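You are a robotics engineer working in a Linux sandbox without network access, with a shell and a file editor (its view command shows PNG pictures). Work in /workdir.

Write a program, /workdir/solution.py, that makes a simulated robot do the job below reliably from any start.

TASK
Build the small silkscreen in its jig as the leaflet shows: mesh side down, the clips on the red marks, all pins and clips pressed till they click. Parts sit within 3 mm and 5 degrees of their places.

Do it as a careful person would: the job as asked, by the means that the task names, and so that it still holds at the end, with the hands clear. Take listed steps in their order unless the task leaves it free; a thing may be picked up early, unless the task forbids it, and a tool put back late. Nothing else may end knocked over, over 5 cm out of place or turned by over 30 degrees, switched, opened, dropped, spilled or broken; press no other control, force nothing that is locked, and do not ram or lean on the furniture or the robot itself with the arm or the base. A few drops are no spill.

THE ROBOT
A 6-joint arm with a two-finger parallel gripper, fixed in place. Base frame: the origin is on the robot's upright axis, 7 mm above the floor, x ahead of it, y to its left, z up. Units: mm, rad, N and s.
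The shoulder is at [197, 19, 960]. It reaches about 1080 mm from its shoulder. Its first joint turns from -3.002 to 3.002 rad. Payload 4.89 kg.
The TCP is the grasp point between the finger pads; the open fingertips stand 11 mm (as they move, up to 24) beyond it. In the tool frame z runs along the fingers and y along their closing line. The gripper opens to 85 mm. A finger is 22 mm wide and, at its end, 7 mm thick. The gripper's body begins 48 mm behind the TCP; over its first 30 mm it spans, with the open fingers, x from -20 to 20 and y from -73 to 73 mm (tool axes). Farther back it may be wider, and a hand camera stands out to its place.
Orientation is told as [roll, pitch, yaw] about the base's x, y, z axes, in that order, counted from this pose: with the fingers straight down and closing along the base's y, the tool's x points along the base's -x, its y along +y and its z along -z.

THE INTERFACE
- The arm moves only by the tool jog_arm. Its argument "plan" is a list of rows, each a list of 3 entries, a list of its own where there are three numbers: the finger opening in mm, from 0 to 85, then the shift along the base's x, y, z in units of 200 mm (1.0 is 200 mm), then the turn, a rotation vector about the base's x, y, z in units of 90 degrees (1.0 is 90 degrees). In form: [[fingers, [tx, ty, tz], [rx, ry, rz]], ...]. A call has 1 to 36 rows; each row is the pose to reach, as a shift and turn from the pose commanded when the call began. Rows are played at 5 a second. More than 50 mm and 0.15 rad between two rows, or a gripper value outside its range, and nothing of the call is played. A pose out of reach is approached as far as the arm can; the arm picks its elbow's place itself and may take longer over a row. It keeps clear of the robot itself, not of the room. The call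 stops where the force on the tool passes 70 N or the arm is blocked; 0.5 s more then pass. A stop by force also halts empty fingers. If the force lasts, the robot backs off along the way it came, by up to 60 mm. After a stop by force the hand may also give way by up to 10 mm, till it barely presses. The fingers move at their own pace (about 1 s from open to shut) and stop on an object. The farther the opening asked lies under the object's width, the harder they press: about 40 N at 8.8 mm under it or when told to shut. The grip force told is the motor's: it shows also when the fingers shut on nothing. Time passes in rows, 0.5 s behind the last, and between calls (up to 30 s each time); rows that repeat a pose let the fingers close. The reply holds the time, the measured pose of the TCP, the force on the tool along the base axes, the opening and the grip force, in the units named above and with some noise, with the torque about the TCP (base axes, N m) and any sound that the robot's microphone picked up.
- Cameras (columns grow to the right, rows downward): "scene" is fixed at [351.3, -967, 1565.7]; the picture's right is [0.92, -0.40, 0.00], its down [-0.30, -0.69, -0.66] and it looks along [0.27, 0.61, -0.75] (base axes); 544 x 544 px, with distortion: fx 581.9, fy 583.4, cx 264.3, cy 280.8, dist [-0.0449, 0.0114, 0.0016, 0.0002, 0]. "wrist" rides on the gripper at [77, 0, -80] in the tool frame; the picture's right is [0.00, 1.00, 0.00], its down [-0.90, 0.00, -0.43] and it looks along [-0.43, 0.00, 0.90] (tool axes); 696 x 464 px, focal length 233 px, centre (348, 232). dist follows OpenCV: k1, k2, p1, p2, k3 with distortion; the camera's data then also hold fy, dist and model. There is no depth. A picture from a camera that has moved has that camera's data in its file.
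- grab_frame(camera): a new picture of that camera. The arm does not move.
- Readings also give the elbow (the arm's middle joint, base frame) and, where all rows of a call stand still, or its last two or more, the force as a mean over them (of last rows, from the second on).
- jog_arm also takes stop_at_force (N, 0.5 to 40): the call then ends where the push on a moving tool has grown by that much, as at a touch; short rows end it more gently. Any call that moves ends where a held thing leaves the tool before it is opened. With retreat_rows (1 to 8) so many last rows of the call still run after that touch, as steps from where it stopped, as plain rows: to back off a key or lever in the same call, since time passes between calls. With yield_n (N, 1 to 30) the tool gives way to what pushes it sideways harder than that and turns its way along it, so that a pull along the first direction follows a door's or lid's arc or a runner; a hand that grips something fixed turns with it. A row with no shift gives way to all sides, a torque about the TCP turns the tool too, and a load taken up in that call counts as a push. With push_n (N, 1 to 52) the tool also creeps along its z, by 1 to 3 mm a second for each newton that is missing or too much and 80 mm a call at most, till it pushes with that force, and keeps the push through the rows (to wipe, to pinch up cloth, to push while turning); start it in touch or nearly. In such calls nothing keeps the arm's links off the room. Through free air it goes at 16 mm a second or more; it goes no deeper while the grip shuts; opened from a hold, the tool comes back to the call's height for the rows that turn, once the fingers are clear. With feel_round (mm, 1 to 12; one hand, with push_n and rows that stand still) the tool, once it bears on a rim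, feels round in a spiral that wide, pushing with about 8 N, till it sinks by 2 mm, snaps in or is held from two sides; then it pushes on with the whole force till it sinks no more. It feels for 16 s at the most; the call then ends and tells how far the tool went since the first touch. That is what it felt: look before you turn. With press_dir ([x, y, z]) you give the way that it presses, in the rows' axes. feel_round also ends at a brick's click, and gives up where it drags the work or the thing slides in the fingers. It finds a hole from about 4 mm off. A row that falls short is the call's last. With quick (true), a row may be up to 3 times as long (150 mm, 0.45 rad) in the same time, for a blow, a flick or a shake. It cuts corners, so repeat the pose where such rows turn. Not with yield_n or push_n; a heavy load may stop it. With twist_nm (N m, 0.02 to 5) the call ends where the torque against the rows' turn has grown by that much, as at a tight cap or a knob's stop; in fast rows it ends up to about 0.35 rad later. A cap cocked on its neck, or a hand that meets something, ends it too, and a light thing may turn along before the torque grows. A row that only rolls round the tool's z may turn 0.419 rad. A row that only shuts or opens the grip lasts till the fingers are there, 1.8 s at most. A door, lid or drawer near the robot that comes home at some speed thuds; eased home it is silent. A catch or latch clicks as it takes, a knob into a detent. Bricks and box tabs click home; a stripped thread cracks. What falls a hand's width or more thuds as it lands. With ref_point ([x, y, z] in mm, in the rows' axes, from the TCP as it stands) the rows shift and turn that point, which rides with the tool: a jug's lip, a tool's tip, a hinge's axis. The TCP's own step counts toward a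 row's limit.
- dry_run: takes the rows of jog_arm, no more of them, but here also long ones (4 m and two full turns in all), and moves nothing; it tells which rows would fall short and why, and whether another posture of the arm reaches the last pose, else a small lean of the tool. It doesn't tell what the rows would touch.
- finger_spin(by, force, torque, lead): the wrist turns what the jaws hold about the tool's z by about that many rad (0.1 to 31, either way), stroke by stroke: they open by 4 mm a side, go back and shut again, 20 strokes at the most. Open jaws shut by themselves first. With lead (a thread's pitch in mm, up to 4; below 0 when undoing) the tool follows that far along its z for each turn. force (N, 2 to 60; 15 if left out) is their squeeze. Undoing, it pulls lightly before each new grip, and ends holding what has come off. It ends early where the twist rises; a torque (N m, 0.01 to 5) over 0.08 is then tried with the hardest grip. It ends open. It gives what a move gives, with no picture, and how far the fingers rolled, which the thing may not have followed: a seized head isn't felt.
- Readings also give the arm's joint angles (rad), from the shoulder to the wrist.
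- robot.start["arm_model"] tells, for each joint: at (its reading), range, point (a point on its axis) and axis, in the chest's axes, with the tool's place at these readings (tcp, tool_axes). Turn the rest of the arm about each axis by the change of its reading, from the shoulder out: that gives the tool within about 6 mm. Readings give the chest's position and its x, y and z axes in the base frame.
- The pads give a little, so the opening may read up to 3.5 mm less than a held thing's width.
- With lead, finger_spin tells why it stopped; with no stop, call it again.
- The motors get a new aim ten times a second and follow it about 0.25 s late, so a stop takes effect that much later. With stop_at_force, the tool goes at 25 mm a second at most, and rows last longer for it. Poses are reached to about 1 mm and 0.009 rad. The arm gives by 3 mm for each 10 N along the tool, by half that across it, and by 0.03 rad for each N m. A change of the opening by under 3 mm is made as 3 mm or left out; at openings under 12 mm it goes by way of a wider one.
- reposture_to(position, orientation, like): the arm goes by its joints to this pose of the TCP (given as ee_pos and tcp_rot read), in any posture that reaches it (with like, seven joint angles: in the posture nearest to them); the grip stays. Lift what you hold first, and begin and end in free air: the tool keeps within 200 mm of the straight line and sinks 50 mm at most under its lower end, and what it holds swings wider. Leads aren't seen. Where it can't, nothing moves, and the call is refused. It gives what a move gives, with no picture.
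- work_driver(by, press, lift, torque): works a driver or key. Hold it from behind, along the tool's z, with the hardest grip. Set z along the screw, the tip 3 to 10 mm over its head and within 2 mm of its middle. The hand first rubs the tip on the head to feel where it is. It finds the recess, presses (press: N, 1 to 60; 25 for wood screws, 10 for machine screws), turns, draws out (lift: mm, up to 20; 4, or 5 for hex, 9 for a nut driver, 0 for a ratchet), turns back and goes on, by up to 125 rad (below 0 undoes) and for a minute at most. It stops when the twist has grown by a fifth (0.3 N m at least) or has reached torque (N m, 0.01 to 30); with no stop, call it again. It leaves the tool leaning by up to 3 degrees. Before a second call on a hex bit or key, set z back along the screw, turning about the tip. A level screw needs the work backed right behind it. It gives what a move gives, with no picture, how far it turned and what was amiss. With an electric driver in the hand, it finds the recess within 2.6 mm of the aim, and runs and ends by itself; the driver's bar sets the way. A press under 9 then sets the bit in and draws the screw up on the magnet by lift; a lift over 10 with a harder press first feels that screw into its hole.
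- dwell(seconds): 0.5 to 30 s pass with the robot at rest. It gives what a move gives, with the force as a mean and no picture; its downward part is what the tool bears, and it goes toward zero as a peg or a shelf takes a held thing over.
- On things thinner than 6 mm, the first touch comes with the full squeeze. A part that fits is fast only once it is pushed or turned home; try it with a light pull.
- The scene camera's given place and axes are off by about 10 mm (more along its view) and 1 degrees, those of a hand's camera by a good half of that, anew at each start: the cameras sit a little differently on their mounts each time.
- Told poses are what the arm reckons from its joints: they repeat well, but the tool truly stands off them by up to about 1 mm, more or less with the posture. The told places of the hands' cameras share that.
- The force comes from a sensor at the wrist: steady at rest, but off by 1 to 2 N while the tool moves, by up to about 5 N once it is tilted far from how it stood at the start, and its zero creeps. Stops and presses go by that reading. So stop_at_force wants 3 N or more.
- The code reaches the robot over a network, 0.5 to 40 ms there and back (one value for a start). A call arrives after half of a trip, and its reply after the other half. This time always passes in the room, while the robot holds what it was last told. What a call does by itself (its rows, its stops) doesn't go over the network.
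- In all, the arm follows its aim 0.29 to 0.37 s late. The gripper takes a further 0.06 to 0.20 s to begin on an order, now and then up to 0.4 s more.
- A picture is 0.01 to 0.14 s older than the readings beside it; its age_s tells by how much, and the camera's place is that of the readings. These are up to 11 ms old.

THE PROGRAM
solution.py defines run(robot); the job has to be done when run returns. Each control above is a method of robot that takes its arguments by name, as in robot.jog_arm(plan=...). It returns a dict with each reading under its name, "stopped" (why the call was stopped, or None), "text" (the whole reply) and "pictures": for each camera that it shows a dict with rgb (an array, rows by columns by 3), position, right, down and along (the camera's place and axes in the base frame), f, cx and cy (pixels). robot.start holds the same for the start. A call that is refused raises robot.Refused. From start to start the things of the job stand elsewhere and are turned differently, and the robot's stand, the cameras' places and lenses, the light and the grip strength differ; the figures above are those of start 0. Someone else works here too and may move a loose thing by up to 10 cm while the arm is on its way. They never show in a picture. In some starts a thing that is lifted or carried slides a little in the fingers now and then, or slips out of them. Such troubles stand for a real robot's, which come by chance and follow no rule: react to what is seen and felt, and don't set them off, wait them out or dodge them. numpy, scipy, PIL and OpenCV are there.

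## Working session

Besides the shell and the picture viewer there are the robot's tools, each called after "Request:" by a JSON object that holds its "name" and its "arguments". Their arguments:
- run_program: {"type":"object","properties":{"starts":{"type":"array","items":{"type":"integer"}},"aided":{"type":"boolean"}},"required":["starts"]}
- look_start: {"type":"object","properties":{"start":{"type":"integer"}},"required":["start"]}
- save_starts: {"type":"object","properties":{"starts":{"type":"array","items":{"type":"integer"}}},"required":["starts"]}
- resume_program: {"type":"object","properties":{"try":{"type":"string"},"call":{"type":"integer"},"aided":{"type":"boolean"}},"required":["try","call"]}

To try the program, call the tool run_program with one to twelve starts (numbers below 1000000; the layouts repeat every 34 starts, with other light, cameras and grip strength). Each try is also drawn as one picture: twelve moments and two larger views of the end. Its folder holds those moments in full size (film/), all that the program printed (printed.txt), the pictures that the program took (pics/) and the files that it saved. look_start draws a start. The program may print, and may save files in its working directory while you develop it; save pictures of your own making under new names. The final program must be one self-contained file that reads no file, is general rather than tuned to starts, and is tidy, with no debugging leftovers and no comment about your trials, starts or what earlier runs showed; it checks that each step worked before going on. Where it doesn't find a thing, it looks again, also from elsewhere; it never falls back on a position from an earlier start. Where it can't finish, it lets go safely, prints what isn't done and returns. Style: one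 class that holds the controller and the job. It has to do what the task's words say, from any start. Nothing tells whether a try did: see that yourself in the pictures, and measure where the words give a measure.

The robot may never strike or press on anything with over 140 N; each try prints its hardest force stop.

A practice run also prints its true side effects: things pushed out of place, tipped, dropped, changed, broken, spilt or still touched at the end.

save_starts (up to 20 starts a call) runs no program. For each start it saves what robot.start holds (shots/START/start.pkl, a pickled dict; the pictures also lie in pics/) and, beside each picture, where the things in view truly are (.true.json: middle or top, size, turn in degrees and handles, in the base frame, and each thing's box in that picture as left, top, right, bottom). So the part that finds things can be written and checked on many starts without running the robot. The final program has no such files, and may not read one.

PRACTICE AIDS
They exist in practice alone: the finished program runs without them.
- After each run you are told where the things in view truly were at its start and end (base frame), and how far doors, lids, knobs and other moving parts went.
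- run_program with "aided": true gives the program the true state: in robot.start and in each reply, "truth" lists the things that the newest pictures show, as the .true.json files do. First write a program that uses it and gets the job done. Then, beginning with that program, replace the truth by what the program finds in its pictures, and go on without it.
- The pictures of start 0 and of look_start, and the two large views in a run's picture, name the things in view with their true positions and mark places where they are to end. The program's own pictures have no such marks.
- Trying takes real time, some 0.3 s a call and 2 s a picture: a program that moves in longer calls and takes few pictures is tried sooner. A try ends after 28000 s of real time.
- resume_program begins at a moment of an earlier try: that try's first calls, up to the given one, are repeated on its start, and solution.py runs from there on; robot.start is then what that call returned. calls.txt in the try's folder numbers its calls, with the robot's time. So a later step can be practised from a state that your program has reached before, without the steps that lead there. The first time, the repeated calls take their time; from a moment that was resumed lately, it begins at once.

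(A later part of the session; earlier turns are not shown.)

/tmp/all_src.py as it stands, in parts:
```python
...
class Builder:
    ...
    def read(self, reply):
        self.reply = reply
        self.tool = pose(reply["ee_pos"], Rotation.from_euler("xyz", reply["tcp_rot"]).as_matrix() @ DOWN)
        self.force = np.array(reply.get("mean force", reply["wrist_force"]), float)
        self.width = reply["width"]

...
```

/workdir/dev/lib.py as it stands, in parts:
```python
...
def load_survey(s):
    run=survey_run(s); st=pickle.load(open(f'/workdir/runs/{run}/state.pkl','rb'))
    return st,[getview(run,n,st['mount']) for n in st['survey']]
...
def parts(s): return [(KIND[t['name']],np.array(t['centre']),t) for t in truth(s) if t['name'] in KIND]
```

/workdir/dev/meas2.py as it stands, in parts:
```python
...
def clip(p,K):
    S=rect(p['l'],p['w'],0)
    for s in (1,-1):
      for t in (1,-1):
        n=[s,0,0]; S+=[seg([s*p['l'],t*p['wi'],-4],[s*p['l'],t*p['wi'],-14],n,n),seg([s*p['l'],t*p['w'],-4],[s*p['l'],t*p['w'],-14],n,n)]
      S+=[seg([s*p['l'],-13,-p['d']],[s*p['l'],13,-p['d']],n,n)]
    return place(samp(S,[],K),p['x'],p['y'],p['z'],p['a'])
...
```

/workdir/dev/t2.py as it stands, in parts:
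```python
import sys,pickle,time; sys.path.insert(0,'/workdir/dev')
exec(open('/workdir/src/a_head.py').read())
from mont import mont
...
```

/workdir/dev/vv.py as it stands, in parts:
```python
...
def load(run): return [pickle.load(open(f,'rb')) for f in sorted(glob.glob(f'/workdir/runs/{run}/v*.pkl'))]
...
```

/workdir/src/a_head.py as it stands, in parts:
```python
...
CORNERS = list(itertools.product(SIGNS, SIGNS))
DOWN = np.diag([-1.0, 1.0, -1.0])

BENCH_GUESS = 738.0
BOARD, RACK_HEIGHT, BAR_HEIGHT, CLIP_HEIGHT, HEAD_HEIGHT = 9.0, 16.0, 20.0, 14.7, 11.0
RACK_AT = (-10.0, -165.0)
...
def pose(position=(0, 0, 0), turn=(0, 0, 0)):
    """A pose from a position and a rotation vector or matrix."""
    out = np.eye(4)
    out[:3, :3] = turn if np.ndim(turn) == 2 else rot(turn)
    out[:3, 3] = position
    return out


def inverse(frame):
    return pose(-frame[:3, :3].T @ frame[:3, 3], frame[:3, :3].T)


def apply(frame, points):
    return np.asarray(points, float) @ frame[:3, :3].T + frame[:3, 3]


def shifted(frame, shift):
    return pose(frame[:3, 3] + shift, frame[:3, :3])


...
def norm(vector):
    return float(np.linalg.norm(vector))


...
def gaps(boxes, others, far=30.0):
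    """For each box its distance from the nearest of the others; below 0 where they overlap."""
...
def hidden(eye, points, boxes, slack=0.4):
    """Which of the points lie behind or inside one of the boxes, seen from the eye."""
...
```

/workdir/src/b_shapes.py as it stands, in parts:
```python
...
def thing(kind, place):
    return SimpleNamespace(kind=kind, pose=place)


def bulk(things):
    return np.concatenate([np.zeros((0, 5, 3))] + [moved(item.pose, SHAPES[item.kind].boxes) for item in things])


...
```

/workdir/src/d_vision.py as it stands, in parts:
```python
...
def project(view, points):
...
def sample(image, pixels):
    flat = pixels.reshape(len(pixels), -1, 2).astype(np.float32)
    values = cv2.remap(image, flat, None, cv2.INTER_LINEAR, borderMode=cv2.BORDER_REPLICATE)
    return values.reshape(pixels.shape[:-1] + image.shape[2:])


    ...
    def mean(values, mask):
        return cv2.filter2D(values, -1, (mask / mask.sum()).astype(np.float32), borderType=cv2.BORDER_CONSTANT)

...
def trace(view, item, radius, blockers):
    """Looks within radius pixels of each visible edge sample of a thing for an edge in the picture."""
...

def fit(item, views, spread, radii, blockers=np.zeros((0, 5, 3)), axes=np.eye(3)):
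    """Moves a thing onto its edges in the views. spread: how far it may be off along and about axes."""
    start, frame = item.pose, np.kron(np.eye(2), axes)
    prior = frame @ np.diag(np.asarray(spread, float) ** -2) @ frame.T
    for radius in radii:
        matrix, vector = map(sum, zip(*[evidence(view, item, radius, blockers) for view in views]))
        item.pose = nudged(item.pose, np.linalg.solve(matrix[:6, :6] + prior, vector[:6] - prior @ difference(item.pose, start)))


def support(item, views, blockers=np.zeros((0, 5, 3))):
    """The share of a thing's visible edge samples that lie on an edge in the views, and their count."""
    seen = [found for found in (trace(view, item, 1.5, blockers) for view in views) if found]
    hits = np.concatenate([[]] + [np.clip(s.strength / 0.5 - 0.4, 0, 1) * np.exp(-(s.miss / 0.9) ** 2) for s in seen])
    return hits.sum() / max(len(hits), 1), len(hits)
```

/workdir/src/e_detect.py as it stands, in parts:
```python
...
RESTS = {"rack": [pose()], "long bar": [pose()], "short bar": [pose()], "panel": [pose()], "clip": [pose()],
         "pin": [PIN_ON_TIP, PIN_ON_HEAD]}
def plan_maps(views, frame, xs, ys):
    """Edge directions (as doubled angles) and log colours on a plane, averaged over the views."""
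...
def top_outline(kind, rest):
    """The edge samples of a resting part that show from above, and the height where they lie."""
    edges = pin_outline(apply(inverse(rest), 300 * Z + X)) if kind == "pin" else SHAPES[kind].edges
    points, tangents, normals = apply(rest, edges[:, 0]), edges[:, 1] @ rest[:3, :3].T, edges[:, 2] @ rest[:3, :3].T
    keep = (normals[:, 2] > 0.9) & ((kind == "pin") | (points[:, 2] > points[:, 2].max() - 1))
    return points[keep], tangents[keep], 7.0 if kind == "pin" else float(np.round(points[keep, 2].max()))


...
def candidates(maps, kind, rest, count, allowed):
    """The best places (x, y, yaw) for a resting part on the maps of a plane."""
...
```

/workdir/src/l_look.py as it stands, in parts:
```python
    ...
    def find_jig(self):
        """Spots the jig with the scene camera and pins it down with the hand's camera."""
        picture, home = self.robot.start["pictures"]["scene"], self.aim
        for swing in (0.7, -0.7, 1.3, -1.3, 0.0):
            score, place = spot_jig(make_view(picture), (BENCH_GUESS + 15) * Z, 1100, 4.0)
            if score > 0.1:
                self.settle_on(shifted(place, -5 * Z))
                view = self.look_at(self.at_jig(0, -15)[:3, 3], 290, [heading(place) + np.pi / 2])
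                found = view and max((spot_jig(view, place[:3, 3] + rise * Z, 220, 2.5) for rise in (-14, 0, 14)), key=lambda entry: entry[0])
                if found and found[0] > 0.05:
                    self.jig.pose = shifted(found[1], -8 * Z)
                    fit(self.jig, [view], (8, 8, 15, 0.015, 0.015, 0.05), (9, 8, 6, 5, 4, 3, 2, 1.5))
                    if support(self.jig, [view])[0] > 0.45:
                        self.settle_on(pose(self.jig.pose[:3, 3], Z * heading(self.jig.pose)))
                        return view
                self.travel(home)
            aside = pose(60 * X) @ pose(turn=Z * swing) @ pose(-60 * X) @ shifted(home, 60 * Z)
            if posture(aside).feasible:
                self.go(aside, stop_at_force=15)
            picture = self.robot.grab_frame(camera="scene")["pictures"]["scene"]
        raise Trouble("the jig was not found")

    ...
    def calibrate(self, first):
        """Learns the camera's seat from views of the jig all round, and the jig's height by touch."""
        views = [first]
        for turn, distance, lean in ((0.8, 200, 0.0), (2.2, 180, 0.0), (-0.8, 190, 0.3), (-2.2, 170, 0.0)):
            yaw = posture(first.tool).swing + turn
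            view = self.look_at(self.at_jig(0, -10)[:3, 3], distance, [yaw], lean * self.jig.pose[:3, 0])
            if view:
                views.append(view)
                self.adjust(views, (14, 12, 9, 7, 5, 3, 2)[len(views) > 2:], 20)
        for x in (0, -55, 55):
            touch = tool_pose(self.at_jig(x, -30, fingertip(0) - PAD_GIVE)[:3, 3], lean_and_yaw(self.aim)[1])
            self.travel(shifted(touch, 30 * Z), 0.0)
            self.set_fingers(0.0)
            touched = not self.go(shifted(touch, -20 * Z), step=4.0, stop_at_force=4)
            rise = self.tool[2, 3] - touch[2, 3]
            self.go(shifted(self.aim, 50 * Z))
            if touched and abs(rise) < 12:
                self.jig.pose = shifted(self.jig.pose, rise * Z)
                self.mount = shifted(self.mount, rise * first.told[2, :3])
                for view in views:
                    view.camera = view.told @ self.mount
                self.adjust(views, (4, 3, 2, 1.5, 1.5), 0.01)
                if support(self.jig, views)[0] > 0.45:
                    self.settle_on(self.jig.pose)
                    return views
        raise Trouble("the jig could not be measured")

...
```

```bash
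cd /workdir; cat >> src/e_detect.py <<'E'


def nearest(views, item, count):
    """The views that see a thing best."""
    middle = item.pose[None, :3, 3]
    ranked = sorted(views, key=lambda view: norm(view.camera[:3, 3] - middle) + 150 * (sample(view.free, project(view, middle))[0] == 0))
    return ranked[:count]


def tint(item, points, views, blockers):
    """The median log colour at points given in a thing's frame; None if they can't be seen."""
    points, found = apply(item.pose, points), []
    for view in views:
        pixels = project(view, points)
        seen = (sample(view.free, pixels) > 0) & ~hidden(view.camera[:3, 3], points, blockers)
        found += list(np.log(sample(view.rgb, pixels)[seen] + 5))
    return np.median(found, axis=0) if found else None
E
python - <<'E'
s=open('/workdir/src/d_vision.py').read()
a=s.index('def support')
s=s[:a]+'''def support(item, views, blockers=NO_BOXES):
    """How well a thing's visible edges, its length and both its ends alike, lie on edges in the views (0 to 1)."""
    seen = [found for found in (trace(view, item, 1.5, blockers) for view in views) if found]
    if not seen:
        return 0.0
    edges, strength, miss = (np.concatenate([getattr(found, key) for found in seen]) for key in ("edges", "strength", "miss"))
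    hits = np.clip(strength / 0.5 - 0.4, 0, 1) * np.exp(-(miss / 0.9) ** 2)
    group = edges[:, 0, 2] < -0.1 if item.kind == "pin" else np.sign(edges[:, 0, 0]) * (abs(edges[:, 1, 0]) < 0.99)
    shares = [hits[group == value].mean() for value in np.unique(group) if (group == value).sum() >= 6]
    return float((hits.mean() + min(shares, default=0.0)) / 2)
'''
s=s.replace("blockers=np.zeros((0, 5, 3))","blockers=NO_BOXES")
open('/workdir/src/d_vision.py','w').write(s)
s=open('/workdir/src/a_head.py').read()
s=s.replace("DOWN = np.diag([-1.0, 1.0, -1.0])\n","DOWN = np.diag([-1.0, 1.0, -1.0])\nNO_BOXES = np.zeros((0, 5, 3))\n")
open('/workdir/src/a_head.py','w').write(s)
s=open('/workdir/src/b_shapes.py').read().replace("[np.zeros((0, 5, 3))]","[NO_BOXES]")
open('/workdir/src/b_shapes.py','w').write(s)
s=open('/workdir/src/l_look.py').read().replace("[view])[0] >","[view]) >").replace("views)[0] >","views) >")
open('/workdir/src/l_look.py','w').write(s)
E
cat > dev/t8.py <<'E'
exec(open('/workdir/dev/lib.py').read())
from multiprocessing import Pool
cv2.setNumThreads(1)
PTS={'jig':[(x,y,0) for x in (-60,-20,20,60) for y in (-50,0,50)],'long bar':[(x,0,20) for x in range(-50,51,20)],'short bar':[(x,0,20) for x in range(-50,51,20)],'clip':[(x,y,14.7) for x in (-10,0,10) for y in (-5,5)],'panel':[(x,y,1) for x in (-40,0,40) for y in (-20,20)],'rack':[(x,0,16) for x in (-44,0,44)],'pin':[(0,0,4),(0,0,7)]}
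def job(s):
    st,S=load_survey(s); xs,ys=np.arange(-470,440,1.5),np.arange(-320,230,1.5); F=shifted(st['jig'],-9*Z); maps={}; res=[]
    jig=thing('jig',st['jig']); known=[jig]; ref=tint(jig,PTS['jig'],S,NO_BOXES)
    for kind,n in (('rack',1),('panel',1),('long bar',2),('short bar',2),('clip',4),('pin',4)):
        rest=RESTS[kind][0]; h=top_outline(kind,rest)[2]
        if h not in maps: maps[h]=plan_maps(S,shifted(F,h*Z),xs,ys)
        opts=[]
        for x,y,yaw,sc in candidates(maps[h],kind,rest,20 if kind=='pin' else n+5,np.ones((len(ys),len(xs)),np.float32)):
            it=thing(kind,F@pose((x,y,0),Z*yaw)@rest); V=nearest(S,it,4); B=bulk(known)
            if gaps(bulk([it]),B).min()<-4: continue
            fit(it,V,(3,3,0.7,0.25,0.25,0.25) if kind=='pin' else (3,3,0.7,0.01,0.01,0.1),(4,3,3,2,2,1.5),B)
            q=support(it,V,B); c=tint(it,PTS[kind],V,B); mid=apply(it.pose,{'pin':(0,0,-3.5),'clip':(0,0,7.3)}.get(kind,(0,0,10)))
            err=min([norm(mid-cc) for k,cc,_ in parts(s) if k==kind] or [norm(apply(inverse(F),it.pose[:3,3])[:2]-RACK_AT)])
            sh=tint(it,[(0,0,-7),(0,0,-12)],V,B) if kind=='pin' else None
            opts.append(dict(s=s,kind=kind,q=q,sc=sc,c=None if c is None else c-ref,err=err,pose=it.pose,shaft=None if sh is None or c is None else (sh-c).mean(),item=it))
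        res+=opts
        known+=[o['item'] for o in opts if o['err']<3]
    return res
with Pool(2) as p: R=sum(p.map(job,range(34)),[])
pickle.dump(R,open('/tmp/R.pkl','wb'))
E
time python dev/t8.py; cat > dev/t9.py <<'E'
exec(open('/workdir/dev/lib.py').read())
R=pickle.load(open('/tmp/R.pkl','rb'))
for kind in ('rack','panel','long bar','short bar','clip','pin'):
    T=[o for o in R if o['kind']==kind and o['err']<3]; Fa=[o for o in R if o['kind']==kind and o['err']>=3]
    C=np.array([[o['c'].mean(),o['c'][0]-o['c'][1],o['c'][1]-o['c'][2]] for o in T])
    print(kind,len(T),'q',np.percentile([o['q'] for o in T],[0,5,50]),'err',np.percentile([o['err'] for o in T],[50,95,100]),'false q',np.sort([o['q'] for o in Fa])[::-1][:8])
    print('   light,red,yellow',C.min(0),C.max(0))
for o in R:
    if o['kind']=='pin' and ((o['err']<3 and (o['q']<0.5 or o['shaft']<0.3)) or (o['err']>=3 and o['q']>0.4)): print(o['s'],'err %.1f q %.2f sc %.2f'%(o['err'],o['q'],o['sc']),o['c'],o['shaft'],np.degrees(np.arccos(o['pose'][2,2])).round())
E
python dev/t9.py
```

```text
rack 34 q [0.576 0.684 0.846] err [0.205 0.367 0.403] false q [0.55  0.503 0.498 0.495 0.494 0.49  0.486 0.481]
   light,red,yellow [-0.088 -0.204 -0.341] [0.366 0.101 0.294]
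panel 34 q [0.517 0.656 0.781] err [0.787 2.177 2.905] false q [0.38  0.373 0.37  0.344 0.341 0.324 0.324 0.322]
   light,red,yellow [-0.096 -0.215  0.087] [ 0.332 -0.035  0.891]
long bar 68 q [0.612 0.726 0.844] err [0.835 1.629 2.223] false q [0.395 0.369 0.355 0.355 0.352 0.352 0.35  0.349]
   light,red,yellow [-0.023 -0.123 -0.226] [0.403 0.071 0.217]
short bar 68 q [0.623 0.715 0.846] err [0.798 1.536 1.776] false q [0.167]
   light,red,yellow [-0.621  0.041 -0.379] [-0.046  0.307  0.234]
clip 136 q [0.492 0.592 0.723] err [0.889 1.556 2.692] false q [0.264 0.246]
   light,red,yellow [-0.855  0.504 -0.681] [0.2   1.171 0.39 ]
pin 128 q [0.332 0.403 0.562] err [1.061 2.067 2.6  ] false q [0.441 0.402 0.389 0.386 0.377 0.375 0.372 0.37 ]
   light,red,yellow [-1.435 -0.308 -0.517] [-0.215 -0.037 -0.188]
1 err 1.1 q 0.49 sc 0.35 [-1.157 -0.885 -0.602] 1.1999325 84.0
3 err 2.6 q 0.42 sc 0.45 [-0.837 -0.677 -0.288] 1.1646675 88.0
5 err 1.3 q 0.46 sc 0.43 [-1.14  -0.949 -0.588] 0.6097357 75.0
6 err 1.2 q 0.49 sc 0.39 [-1.052 -0.862 -0.386] 1.0082769 89.0
6 err 1.2 q 0.44 sc 0.36 [-0.97  -0.771 -0.26 ] 1.0797552 71.0
7 err 0.5 q 0.40 sc 0.29 [-1.644 -1.445 -1.208] 1.2770791 90.0
7 err 1.2 q 0.45 sc 0.28 [-0.931 -0.687 -0.363] 0.8832868 85.0
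8 err 1.5 q 0.37 sc 0.33 [-1.186 -1.022 -0.523] 1.246671 87.0
9 err 1.4 q 0.45 sc 0.27 [-1.018 -0.75  -0.327] 1.063039 83.0
11 err 1.5 q 0.48 sc 0.35 [-0.904 -0.685 -0.398] 0.8099303 83.0
12 err 0.5 q 0.50 sc 0.43 [-1.037 -0.81  -0.476] 0.74061084 77.0
12 err 0.3 q 0.41 sc 0.38 [-0.711 -0.469 -0.122] 0.8570393 80.0
13 err 0.9 q 0.49 sc 0.40 [-1.026 -0.78  -0.395] 0.71399045 80.0
14 err 1.4 q 0.49 sc 0.43 [-1.113 -0.822 -0.52 ] 0.9581955 76.0
16 err 0.9 q 0.47 sc 0.35 [-0.956 -0.781 -0.386] 0.44652095 77.0
16 err 1.1 q 0.47 sc 0.34 [-0.853 -0.675 -0.287] 0.7126325 77.0
18 err 0.8 q 0.46 sc 0.38 [-0.87  -0.68  -0.426] 0.8300741 75.0
18 err 1.3 q 0.48 sc 0.32 [-1.032 -0.842 -0.604] 1.0282747 77.0
18 err 1.3 q 0.41 sc 0.28 [-0.456 -0.243  0.055] 0.7250592 91.0
20 err 1.9 q 0.40 sc 0.31 [-0.955 -0.774 -0.379] 1.0545429 75.0
21 err 2.1 q 0.43 sc 0.30 [-0.693 -0.524 -0.137] 0.28622803 84.0
22 err 273.6 q 0.44 sc 0.21 [-0.482 -0.628 -0.442] 0.49795738 69.0
23 err 2.0 q 0.33 sc 0.41 [-0.917 -0.742 -0.398] 0.7358559 81.0
23 err 1.5 q 0.48 sc 0.33 [-1.022 -0.884 -0.591] 1.0027004 75.0
23 err 1.5 q 0.44 sc 0.32 [-0.856 -0.71  -0.364] 0.7609523 77.0
23 err 1.7 q 0.39 sc 0.32 [-1.323 -1.147 -0.883] 0.8003234 73.0
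24 err 0.4 q 0.43 sc 0.40 [-0.758 -0.49   0.02 ] 0.85537165 77.0
24 err 0.2 q 0.49 sc 0.39 [-1.182 -0.912 -0.446] 0.72700024 79.0
24 err 1.9 q 0.40 sc 0.35 [-0.73  -0.456  0.056] 0.5799384 76.0
25 err 1.6 q 0.44 sc 0.35 [-1.034 -0.81  -0.418] 0.95536596 84.0
27 err 1.4 q 0.46 sc 0.43 [-1.026 -0.856 -0.411] 0.6401394 77.0
30 err 0.6 q 0.47 sc 0.38 [-0.922 -0.752 -0.384] 0.53995085 77.0
30 err 1.4 q 0.36 sc 0.33 [-0.895 -0.712 -0.33 ] 0.87185365 76.0
31 err 1.1 q 0.46 sc 0.41 [-0.863 -0.774 -0.39 ] 1.1080812 79.0
31 err 2.6 q 0.35 sc 0.31 [-1.326 -1.289 -0.996] 1.0648733 80.0
32 err 2.2 q 0.46 sc 0.41 [-1.124 -0.917 -0.4  ] 0.974891 88.0
32 err 0.8 q 0.49 sc 0.38 [-1.036 -0.826 -0.333] 0.85647935 78.0
32 err 16.0 q 0.40 sc 0.31 [-0.908 -0.685 -0.184] 0.37067857 64.0
real	2m45.967s
user	4m51.294s
sys	0m5.544s
```

```bash
cd /workdir && ls && ls src dev && wc -l src/*.py && cat src/a_head.py src/b_shapes.py
```

```text
dev
pics
runs
shots
solution.py
src
start0
view
dev:
ba.py
base.py
jig0.pkl
jigs.pkl
lib.py
log.py
meas.py
meas2.py
mk.sh
mont.py
t1.py
t2.py
t3.py
t4.py
t5.py
t6.py
t7.py
t8.py
t9.py
vv.py
x1.py
x2.py
x3.py
x4.py
x5.py

src:
a_head.py
b_shapes.py
c_arm.py
d_vision.py
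e_detect.py
k_motion.py
l_look.py
  125 src/a_head.py
  121 src/b_shapes.py
   68 src/c_arm.py
  144 src/d_vision.py
   84 src/e_detect.py
   98 src/k_motion.py
   92 src/l_look.py
  732 total
"""Builds the small silkscreen in its jig: long bars, short bars, pins, mesh panel, clips.

Units are mm, rad and N. Poses are 4 x 4 matrices in the robot's base frame. The jig's frame
has its origin in the middle of the board's top, x along the long bars and y away from the robot.
Parts are found and measured by fitting their edges to the hand camera's pictures.
"""
import itertools
from types import SimpleNamespace

import cv2
import numpy as np
from scipy.spatial.transform import Rotation

X, Y, Z = np.eye(3)
SIGNS = (1, -1)
CORNERS = list(itertools.product(SIGNS, SIGNS))
DOWN = np.diag([-1.0, 1.0, -1.0])
NO_BOXES = np.zeros((0, 5, 3))

BENCH_GUESS = 738.0
BOARD, RACK_HEIGHT, BAR_HEIGHT, CLIP_HEIGHT, HEAD_HEIGHT = 9.0, 16.0, 20.0, 14.7, 11.0
RACK_AT = (-10.0, -165.0)
PAD_GIVE = 0.3


# ---- Poses and boxes ----

def rot(vector):
    return cv2.Rodrigues(np.asarray(vector, float))[0]


def rotvec(matrix):
    return Rotation.from_matrix(matrix[:3, :3]).as_rotvec()


def pose(position=(0, 0, 0), turn=(0, 0, 0)):
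    """A pose from a position and a rotation vector or matrix."""
    out = np.eye(4)
    out[:3, :3] = turn if np.ndim(turn) == 2 else rot(turn)
    out[:3, 3] = position
    return out


def inverse(frame):
    return pose(-frame[:3, :3].T @ frame[:3, 3], frame[:3, :3].T)


def apply(frame, points):
    return np.asarray(points, float) @ frame[:3, :3].T + frame[:3, 3]


def shifted(frame, shift):
    return pose(frame[:3, 3] + shift, frame[:3, :3])


def nudged(frame, twist):
    """The pose shifted by twist[:3] and turned about its own origin by twist[3:]."""
    return pose(frame[:3, 3] + twist[:3], rot(twist[3:]) @ frame[:3, :3])


def difference(frame, reference):
    """The twist that nudges reference into frame."""
    return np.r_[frame[:3, 3] - reference[:3, 3], rotvec(frame @ inverse(reference))]


def heading(frame, axis=0):
    return np.arctan2(frame[1, axis], frame[0, axis])


def wrap(angle):
    return (angle + np.pi) % (2 * np.pi) - np.pi


def unit(vectors):
    return vectors / np.maximum(np.linalg.norm(vectors, axis=-1, keepdims=True), 1e-9)


def norm(vector):
    return float(np.linalg.norm(vector))


def box(x, y, z):
    """A box from three ranges. Its rows are the three axes, the middle and the half sizes."""
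    low, high = np.array([x, y, z], float).T
    return np.vstack([np.eye(3), (low + high) / 2, abs(high - low) / 2])


def beam(start, end, across, half):
    along = unit(end - start)
    return np.array([along, across, np.cross(along, across), (start + end) / 2,
                     [norm(end - start) / 2, half, half]])


def moved(frame, boxes):
    out = np.array(boxes, float)
    out[:, :4] = out[:, :4] @ frame[:3, :3].T
    out[:, 3] += frame[:3, 3]
    return out


def gaps(boxes, others, far=30.0):
    """For each box its distance from the nearest of the others; below 0 where they overlap."""
    offset = others[None, :, 3] - boxes[:, None, 3]
    outside = np.maximum(abs(np.einsum("ijk,jak->ija", offset, others[:, :3])) - others[:, 4], 0)
    rough = np.linalg.norm(outside, axis=2) - np.linalg.norm(boxes[:, 4], axis=1)[:, None]
    i, j = np.nonzero(rough < far)
    out = np.full(len(boxes), far)
    if len(i):
        a, b = boxes[i], others[j]
        mixed = unit(np.cross(a[:, :3, None], b[:, None, :3] + 1e-7)).reshape(-1, 9, 3)
        axes = np.concatenate([a[:, :3], b[:, :3], mixed], axis=1)
        span = sum(abs(axes @ c[:, :3].transpose(0, 2, 1)) @ c[:, 4, :, None] for c in (a, b))
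        np.minimum.at(out, i, (abs(axes @ offset[i, j, :, None]) - span).max(axis=(1, 2)))
    return out


def hidden(eye, points, boxes, slack=0.4):
    """Which of the points lie behind or inside one of the boxes, seen from the eye."""
    if len(boxes) == 0 or len(points) == 0:
        return np.zeros(len(points), bool)
    start = np.einsum("bak,bk->ba", boxes[:, :3], eye - boxes[:, 3])
    way = ((points - eye) @ boxes[:, :3].reshape(-1, 3).T).reshape(len(points), -1, 3) + 1e-9
    middle, half = -start / way, (boxes[:, 4] - slack) / abs(way)
    enter, leave = (middle - half).max(axis=2), (middle + half).min(axis=2)
    return ((enter < leave) & (enter < 1) & (enter > 0)).any(axis=1)


# ---- Shapes: boxes for their bulk, and edge samples of (point, tangent, face normal) ----

def line(start, end, normal):
    start, end = np.array(start, float), np.array(end, float)
    length, along = norm(end - start), unit(end - start)
    count = int(np.clip(length / 3.5, 1, 18))
    steps = np.linspace(2.0, length - 2.0, count) if count > 1 else [length / 2]
    return [(start + step * along, along, normal) for step in steps]


def face(corners, normal):
    return sum((line(a, b, normal) for a, b in zip(corners, corners[1:] + corners[:1])), [])


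def rectangle(half_x, half_y, z, normal=Z):
    return face([(half_x, half_y, z), (-half_x, half_y, z), (-half_x, -half_y, z), (half_x, -half_y, z)], normal)


def ring(x, y, z, radius, normal=Z):
    spokes = [rot(Z * angle) @ X for angle in np.arange(12) * np.pi / 6]
    return [((x, y, z) + radius * spoke, np.cross(Z, spoke), normal) for spoke in spokes]


def prism(right_side, half):
    """The edges of a profile in x and z, given by its right side from below, drawn out along y."""
    profile = right_side + [(-x, z) for x, z in right_side[::-1]]
    edges = sum((face([(x, s * half, z) for x, z in profile], s * Y) for s in SIGNS), [])
    for (a, b), (c, d) in zip(profile, profile[1:] + profile[:1]):
        edges += face([(a, half, b), (c, half, d), (c, -half, d), (a, -half, b)], unit(np.array([d - b, 0.0, a - c])))
    return edges


def shape(boxes, edges):
    return SimpleNamespace(boxes=np.array(boxes), edges=np.array(edges, float))


def jig_shape():
    boxes, edges = [box((-122, 122), (-97, 97), (-BOARD, 0))], rectangle(122, 97, 0)
    for s, t in CORNERS:
        boxes += [box((s * 75.2, s * 117.8), (t * 80.9, t * 92.9), (0, 9)),
                  box((s * 105.8, s * 117.8), (t * 50.4, t * 92.9), (0, 9))]
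        edges += ring(s * 55, t * 89, 0.3, 3.7)
        edges += line((s * 75.2, t * 80.9, 0), (s * 105.8, t * 80.9, 0), -t * Y)
        edges += line((s * 105.8, t * 50.4, 0), (s * 105.8, t * 80.9, 0), -s * X)
        edges += line((s * 75.2, t * 80.9, 0), (s * 75.2, t * 92.9, 0), -s * X)
        edges += line((s * 105.8, t * 50.4, 0), (s * 117.8, t * 50.4, 0), -t * Y)
    return shape(boxes, edges)


def rack_shape():
    holes = sum((ring(x, 0, RACK_HEIGHT, 4.1) for x in (-66, -22, 22, 66)), [])
    return shape([box((-90, 90), (-16, 16), (0, RACK_HEIGHT))], rectangle(90, 16, RACK_HEIGHT) + holes)


def bar_shape(length, shoulder, lap):
    """A bar with half laps at both ends; lap is the range of heights that they keep."""
    low, high = (length, shoulder) if lap[0] == 0 else (shoulder, length)
    edges = prism([(low, 0), (low, 10), (high, 10), (high, BAR_HEIGHT)], 11)
    for s in SIGNS:
        edges += ring(s * (length - 11), 0, lap[0], 4.1, -Z) + ring(s * (length - 11), 0, lap[1], 4.1)
    return shape([box((-shoulder, shoulder), (-11, 11), (0, BAR_HEIGHT)), box((-length, length), (-11, 11), lap)], edges)


def panel_shape():
    boxes = [box((-82.2, 82.2), (-57.2, 57.2), (0, 1.5))]
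    edges = rectangle(82.2, 57.2, BAR_HEIGHT) + rectangle(76.1, 51.1, BAR_HEIGHT)
    for s in SIGNS:
        boxes += [box((-82.2, 82.2), (s * 51.1, s * 57.2), (0, BAR_HEIGHT)),
                  box((s * 76.1, s * 82.2), (-57.2, 57.2), (0, BAR_HEIGHT))]
    for (s, t), x in itertools.product(CORNERS, (28, 52)):
        edges += line((s * x, t * 51.1, BAR_HEIGHT), (s * x, t * 57.2, BAR_HEIGHT), Z) * 2
    return shape(boxes, edges)


def clip_shape():
    boxes = [box((-18.1, 18.1), (-12, 12), (12.2, CLIP_HEIGHT))]
    boxes += [box((s * 14.9, s * 18.1), (-12, 12), (0, CLIP_HEIGHT)) for s in SIGNS]
    return shape(boxes, prism([(14.9, 12.2), (14.9, 0), (18.1, 0), (18.1, CLIP_HEIGHT)], 12))


def pin_shape():
    return shape([box((-7.5, 7.5), (-7.5, 7.5), (0, HEAD_HEIGHT)), box((-3.5, 3.5), (-3.5, 3.5), (-18, 0))], [])


def pin_outline(eye):
    """A pin's outline seen from the eye, both in the pin's frame, whose origin is under the head."""
    toward = unit(eye * (1, 1, 0) + 1e-6)
    side, slope = np.cross(Z, toward), eye[2] / (norm(eye[:2]) + 1e-6)
    covered = 6.9 * abs(slope) + (slope > 0)
    edges = []
    for s in SIGNS:
        edges += [(s * 8 * side + z * Z, Z) for z in (1.5, 3.5, 5.5, 7.5, 9.5)]
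        edges += [(s * 4 * side - z * Z, Z) for z in np.arange(2.0, 15.0, 2.0) if z > covered or slope < 0]
        edges += [(s * 3.15 * side - 16.5 * Z, unit(s * 1.7 * side + 3 * Z))] if slope < 2 else []
    far = -toward if slope > 0 else toward
    arcs = [(HEAD_HEIGHT, 8, far, np.linspace(-1.25, 1.25, 9)), (0, 8, -far, np.linspace(-1.25, 1.25, 9))]
    for z, radius, middle, angles in arcs + ([(-18, 2.3, -far, (-0.7, 0, 0.7))] if slope < 2 else []):
        for angle in angles:
            spoke = np.cos(angle) * middle + np.sin(angle) * side
            if z != 0 or slope > 0 or abs(angle) > 0.55:
                edges.append((radius * spoke + z * Z, (-spoke[1], spoke[0], 0)))
    return np.array([(point, tangent, unit(eye)) for point, tangent in edges])


SHAPES = {"jig": jig_shape(), "rack": rack_shape(), "long bar": bar_shape(105, 82.6, (0, 10)),
          "short bar": bar_shape(80, 57.6, (10, 20)), "panel": panel_shape(), "clip": clip_shape(), "pin": pin_shape()}


def thing(kind, place):
    return SimpleNamespace(kind=kind, pose=place)


def bulk(things):
    return np.concatenate([NO_BOXES] + [moved(item.pose, SHAPES[item.kind].boxes) for item in things])


def leaflet_box(foot, half=212):
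    """A leaflet that leans back from the x axis of foot, with its stand behind it."""
    return moved(foot @ pose(turn=-0.44 * X), [box((-half, half), (0, 110), (0, 300))])[0]
```

```bash
cd /workdir && cat src/c_arm.py src/d_vision.py
```

```text
# ---- The hand and the arm ----

def fingertip(opening):
    """How far the fingertips stand beyond the TCP."""
    return np.sqrt(57.5 ** 2 - (opening / 2 - 5.7) ** 2) - 33


def hand_boxes(opening):
    """The hand in the tool's frame; the first two boxes are the finger pads."""
    tip, y = fingertip(opening), opening / 2
    boxes = [box((-11, 11), (s * y, s * (y + 7.5)), (tip - 38, tip)) for s in SIGNS]
    for s in SIGNS:
        boxes += [box((-9, 9), (s * y, s * (y + 11)), (tip - 38, tip - 9)),
                  box((-9, 9), (s * y, s * (y + 19)), (tip - 45, tip - 18)),
                  box((-14, 14), (s * (y + 2), s * (y + 32)), (tip - 58, tip - 33)),
                  box((-20, 20), (s * (y * 0.5 + 5), s * (y * 0.3 + 61)), (-92, tip - 55))]
    return np.array(boxes + [box((-38, 38), (-40, 40), (-300, -72)), box((38, 100), (-22, 22), (-112, -70)),
                             box((-70, -38), (-20, 20), (-128, -82))])


def posture(tool):
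    """The arm's posture for a tool pose, with the elbow and the wrist up."""
    axis = tool[:3, 2]
    wrist = tool[:3, 3] - 242 * axis - (60, 0, 960)
    swing = np.arctan2(wrist[1], wrist[0]) - np.arcsin(134 / max(norm(wrist[:2]), 135))
    ahead, left = np.array([[np.cos(swing), np.sin(swing), 0], [-np.sin(swing), np.cos(swing), 0]])
    out = unit(np.cross(axis, left))
    end = wrist - 100 * out
    stretch = np.hypot(end @ ahead, end[2])
    roll = np.arctan2(out @ tool[:3, 1], -out @ tool[:3, 0])
    return SimpleNamespace(swing=swing, roll=roll, stretch=stretch, ahead=ahead, left=left, out=out, end=end,
                           feasible=280 < stretch < 806 and abs(roll) < 2.95 and abs(swing) < 2.9)


def arm_boxes(tool):
    """The wrist joints and the forearm in the base frame."""
    arm = posture(tool)
    spread = np.arccos(np.clip((425 ** 2 + arm.stretch ** 2 - 392 ** 2) / (2 * 425 * arm.stretch), -1, 1))
    rise = np.arctan2(arm.end[2], arm.end @ arm.ahead) + spread
    end = arm.end + (60, 0, 960)
    elbow = 425 * (np.cos(rise) * arm.ahead + np.sin(rise) * Z) + (60, 0, 960)
    return np.array([beam(end - 55 * arm.out, end + 100 * arm.out, arm.left, 38),
                     beam(end - 185 * arm.left, end, arm.out, 42),
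                     beam(end - 134 * arm.left, elbow, arm.left, 42)])


def lean_and_yaw(tool):
    """A tool's lean from straight down as a rotation vector, and its yaw within the wrist's range."""
    axis = np.cross(-Z, tool[:3, 2])
    lean = unit(axis) * np.arctan2(norm(axis), -tool[2, 2])
    arm = posture(tool)
    middle = arm.swing - arm.roll
    return lean, middle + wrap(heading(rot(-lean) @ tool[:3, :3] @ DOWN) - middle)


def tool_pose(position, yaw, lean=(0, 0, 0)):
    """A tool pose; with no lean the fingers point down and the camera lies opposite to yaw."""
    return pose(position, rot(lean) @ rot(Z * yaw) @ DOWN)


def between(start, goal, step=47.0, turn=0.14):
    """Poses in even steps from start to goal, turning the way that the wrist's range allows."""
    (lean, yaw), (last_lean, last_yaw) = lean_and_yaw(start), lean_and_yaw(goal)
    shift, tilt, spin = goal[:3, 3] - start[:3, 3], last_lean - lean, last_yaw - yaw
    count = int(max(norm(shift) / step, np.hypot(norm(tilt) + 0.6 * abs(spin) * min(norm(tilt), 0.5), spin) / turn)) + 1
    return [tool_pose(start[:3, 3] + shift * k, yaw + spin * k, lean + tilt * k) for k in np.arange(1, count + 1) / count]


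# ---- Pictures ----

MIX = np.array([[0.58, 1.6, 1.0], [0.58, -1.6, 1.0], [0.58, 0.0, -2.0]], np.float32)
UNMIX = np.linalg.inv(MIX)


def make_view(picture, tool=None, opening=0.0, mount=np.eye(4)):
    """A picture with its camera, its colours evened out for edge finding, and where the hand leaves it free."""
    smooth = cv2.GaussianBlur(picture["rgb"].astype(np.float32), (0, 0), 0.6)
    told = pose(picture["position"], np.array([picture["right"], picture["down"], picture["along"]]).T)
    view = SimpleNamespace(rgb=smooth, tones=np.sqrt(smooth + 5) @ MIX, told=told, camera=told @ mount, tool=tool,
                           focal=np.array([picture["f"], picture.get("fy", picture["f"])]), dist=picture.get("dist"),
                           centre=np.array([picture["cx"], picture["cy"]]), free=np.zeros(smooth.shape[:2], np.uint8))
    view.free[3:-3, 3:-3] = 1
    if tool is not None:
        view.free[-45:] = 0
        signs = np.array(list(itertools.product(SIGNS, repeat=3)))
        for part in moved(tool, hand_boxes(opening)[:-3]):
            corners = project(view, part[3] + (signs * (part[4] + 1.0)) @ part[:3])
            cv2.fillConvexPoly(view.free, cv2.convexHull(np.clip(corners, -3000, 3000).astype(np.int32)), 0)
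    return view


def project(view, points):
    local = apply(inverse(view.camera), points)
    flat = local[..., :2] / np.maximum(local[..., 2:], 1.0)
    if view.dist is not None:
        square = np.minimum((flat ** 2).sum(axis=-1, keepdims=True), 1.0)
        flat = flat * (1 + view.dist[0] * square + view.dist[1] * square ** 2)
    return flat * view.focal + view.centre


def sample(image, pixels):
    flat = pixels.reshape(len(pixels), -1, 2).astype(np.float32)
    values = cv2.remap(image, flat, None, cv2.INTER_LINEAR, borderMode=cv2.BORDER_REPLICATE)
    return values.reshape(pixels.shape[:-1] + image.shape[2:])


def rectify(view, image, frame, xs, ys):
    """The image as it lies on the x-y plane of a frame, and where on that plane it is valid."""
    grid = np.dstack([*np.meshgrid(xs, ys), np.zeros((len(ys), len(xs)))])
    pixels = project(view, apply(frame, grid))
    return sample(image, pixels), sample(view.free, pixels) > 0


def spot_jig(view, middle, reach, step):
    """The best match, on the level of middle, for four green guides round a plain board."""
    xs = np.arange(-reach, reach + step, step)
    image, valid = rectify(view, np.log(view.rgb + 8), pose(middle), xs, xs)
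    valid = valid.astype(np.float32)
    green, warm = (image[..., 1] - image[..., 0]) * valid, (image[..., 0] - image[..., 2]) * valid
    grid = np.dstack(np.meshgrid(*[np.arange(-140, 141, step)] * 2))

    def mean(values, mask):
        return cv2.filter2D(values, -1, (mask / mask.sum()).astype(np.float32), borderType=cv2.BORDER_CONSTANT)

    best = (-np.inf, None)
    for angle in np.radians(np.arange(0, 180, step)):
        x, y = np.moveaxis(grid @ rot(Z * angle)[:2, :2], 2, 0)
        guides = (abs(x) < 119) & (abs(y) < 94) & (abs(x) > 75) & (abs(y) > 50) & ((abs(x) > 106) | (abs(y) > 81))
        board = (abs(x) < 100) & (abs(y) < 75)
        level = mean(green, board)
        spread = np.sqrt(np.maximum(mean(green ** 2, board) - level ** 2, 0))
        score = np.min([mean(green, guides & (x * s > 0) & (y * t > 0)) for s, t in CORNERS], axis=0) - level - 2 * spread
        score = np.minimum(score, mean(warm, board) - mean(warm, guides)) * (mean(valid, board | guides) > 0.97)
        row, column = np.unravel_index(score.argmax(), score.shape)
        if score[row, column] > best[0]:
            place = middle + np.array([xs[column], xs[row], 0])
            outward = (rot(Z * angle) @ Y) @ (place - 60 * X) > 0
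            best = (score[row, column], pose(place, Z * (angle if outward else angle - np.pi)))
    return best


def trace(view, item, radius, blockers):
    """Looks within radius pixels of each visible edge sample of a thing for an edge in the picture."""
    eye = view.camera[:3, 3]
    own_eye = apply(inverse(item.pose), eye)
    if item.kind == "pin":
        edges = pin_outline(own_eye)
    else:
        edges = SHAPES[item.kind].edges
        edges = edges[(unit(own_eye - edges[:, 0]) * edges[:, 2]).sum(axis=1) > 0.3]
        blockers = np.concatenate([blockers, bulk([item])])
    if len(edges) < 4:
        return None
    points = apply(item.pose, edges[:, 0])
    keep = (sample(view.free, project(view, points)) > 0) & ((points - eye) @ view.camera[:3, 2] > 30)
    keep[keep] = ~hidden(eye, points[keep], blockers)
    if keep.sum() < 4:
        return None
    edges, points = edges[keep], points[keep]
    pixels = project(view, points)
    along = unit(project(view, points + 0.3 * edges[:, 1] @ item.pose[:3, :3].T) - pixels)
    across = along[:, ::-1] * (-1, 1)
    offsets = np.arange(-radius - 1.5, radius + 1.51, 0.5)
    spots = pixels[:, None, None] + offsets[:, None, None] * across[:, None, None] \
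        + np.array([-1.2, 0, 1.2])[:, None] * along[:, None, None]
    profile = sample(view.tones, spots).mean(axis=2)
    slope, offsets = np.linalg.norm(profile[:, 2:] - profile[:, :-2], axis=2), offsets[2:-2]
    before, middle, after = slope[:, :-2], slope[:, 1:-1], slope[:, 2:]
    peaks = np.where((middle >= before) & (middle >= after), middle, 0)
    pick = np.arange(len(points)), np.argmax(np.sqrt(peaks) * np.exp(-(offsets / radius) ** 2), axis=1)
    bend = np.minimum(before[pick] - 2 * middle[pick] + after[pick], -1e-6)
    miss = offsets[pick[1]] + np.clip(0.25 * (before[pick] - after[pick]) / bend, -0.5, 0.5)
    local = apply(inverse(view.camera), points)
    pull = np.c_[across, -(across * local[:, :2]).sum(axis=1) / local[:, 2]] * view.focal[0] / local[:, 2:]
    return SimpleNamespace(edges=edges, points=points, local=local, pull=pull, miss=miss, strength=peaks[pick])


def evidence(view, item, radius, blockers):
    """Normal equations of one view for a twist of the thing and a twist of the camera on its mount."""
    seen = trace(view, item, radius, blockers)
    if seen is None:
        return np.zeros((12, 12)), np.zeros(12)
    pull = seen.pull @ view.camera[:3, :3].T
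    rows = np.c_[pull, np.cross(seen.points - item.pose[:3, 3], pull), -seen.pull, -np.cross(seen.local, seen.pull)]
    weights = np.clip(seen.strength / 0.5 - 0.4, 0, 1) / (1 + (seen.miss / (0.3 * radius)) ** 2) / (0.35 * radius) ** 2
    matrix, vector = rows.T @ (rows * weights[:, None]), rows.T @ (weights * seen.miss)
    wobble = np.diag(np.repeat([0.15, 0.0004], 3) ** -2.0)
    share = matrix[:, 6:] @ np.linalg.inv(matrix[6:, 6:] + wobble)
    return matrix - share @ matrix[6:], vector - share @ vector[6:]


def fit(item, views, spread, radii, blockers=NO_BOXES, axes=np.eye(3)):
    """Moves a thing onto its edges in the views. spread: how far it may be off along and about axes."""
    start, frame = item.pose, np.kron(np.eye(2), axes)
    prior = frame @ np.diag(np.asarray(spread, float) ** -2) @ frame.T
    for radius in radii:
        matrix, vector = map(sum, zip(*[evidence(view, item, radius, blockers) for view in views]))
        item.pose = nudged(item.pose, np.linalg.solve(matrix[:6, :6] + prior, vector[:6] - prior @ difference(item.pose, start)))


def support(item, views, blockers=NO_BOXES):
    """How well a thing's visible edges, its length and both its ends alike, lie on edges in the views (0 to 1)."""
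    seen = [found for found in (trace(view, item, 1.5, blockers) for view in views) if found]
    if not seen:
        return 0.0
    edges, strength, miss = (np.concatenate([getattr(found, key) for found in seen]) for key in ("edges", "strength", "miss"))
    hits = np.clip(strength / 0.5 - 0.4, 0, 1) * np.exp(-(miss / 0.9) ** 2)
    group = edges[:, 0, 2] < -0.1 if item.kind == "pin" else np.sign(edges[:, 0, 0]) * (abs(edges[:, 1, 0]) < 0.99)
    shares = [hits[group == value].mean() for value in np.unique(group) if (group == value).sum() >= 6]
    return float((hits.mean() + min(shares, default=0.0)) / 2)
```

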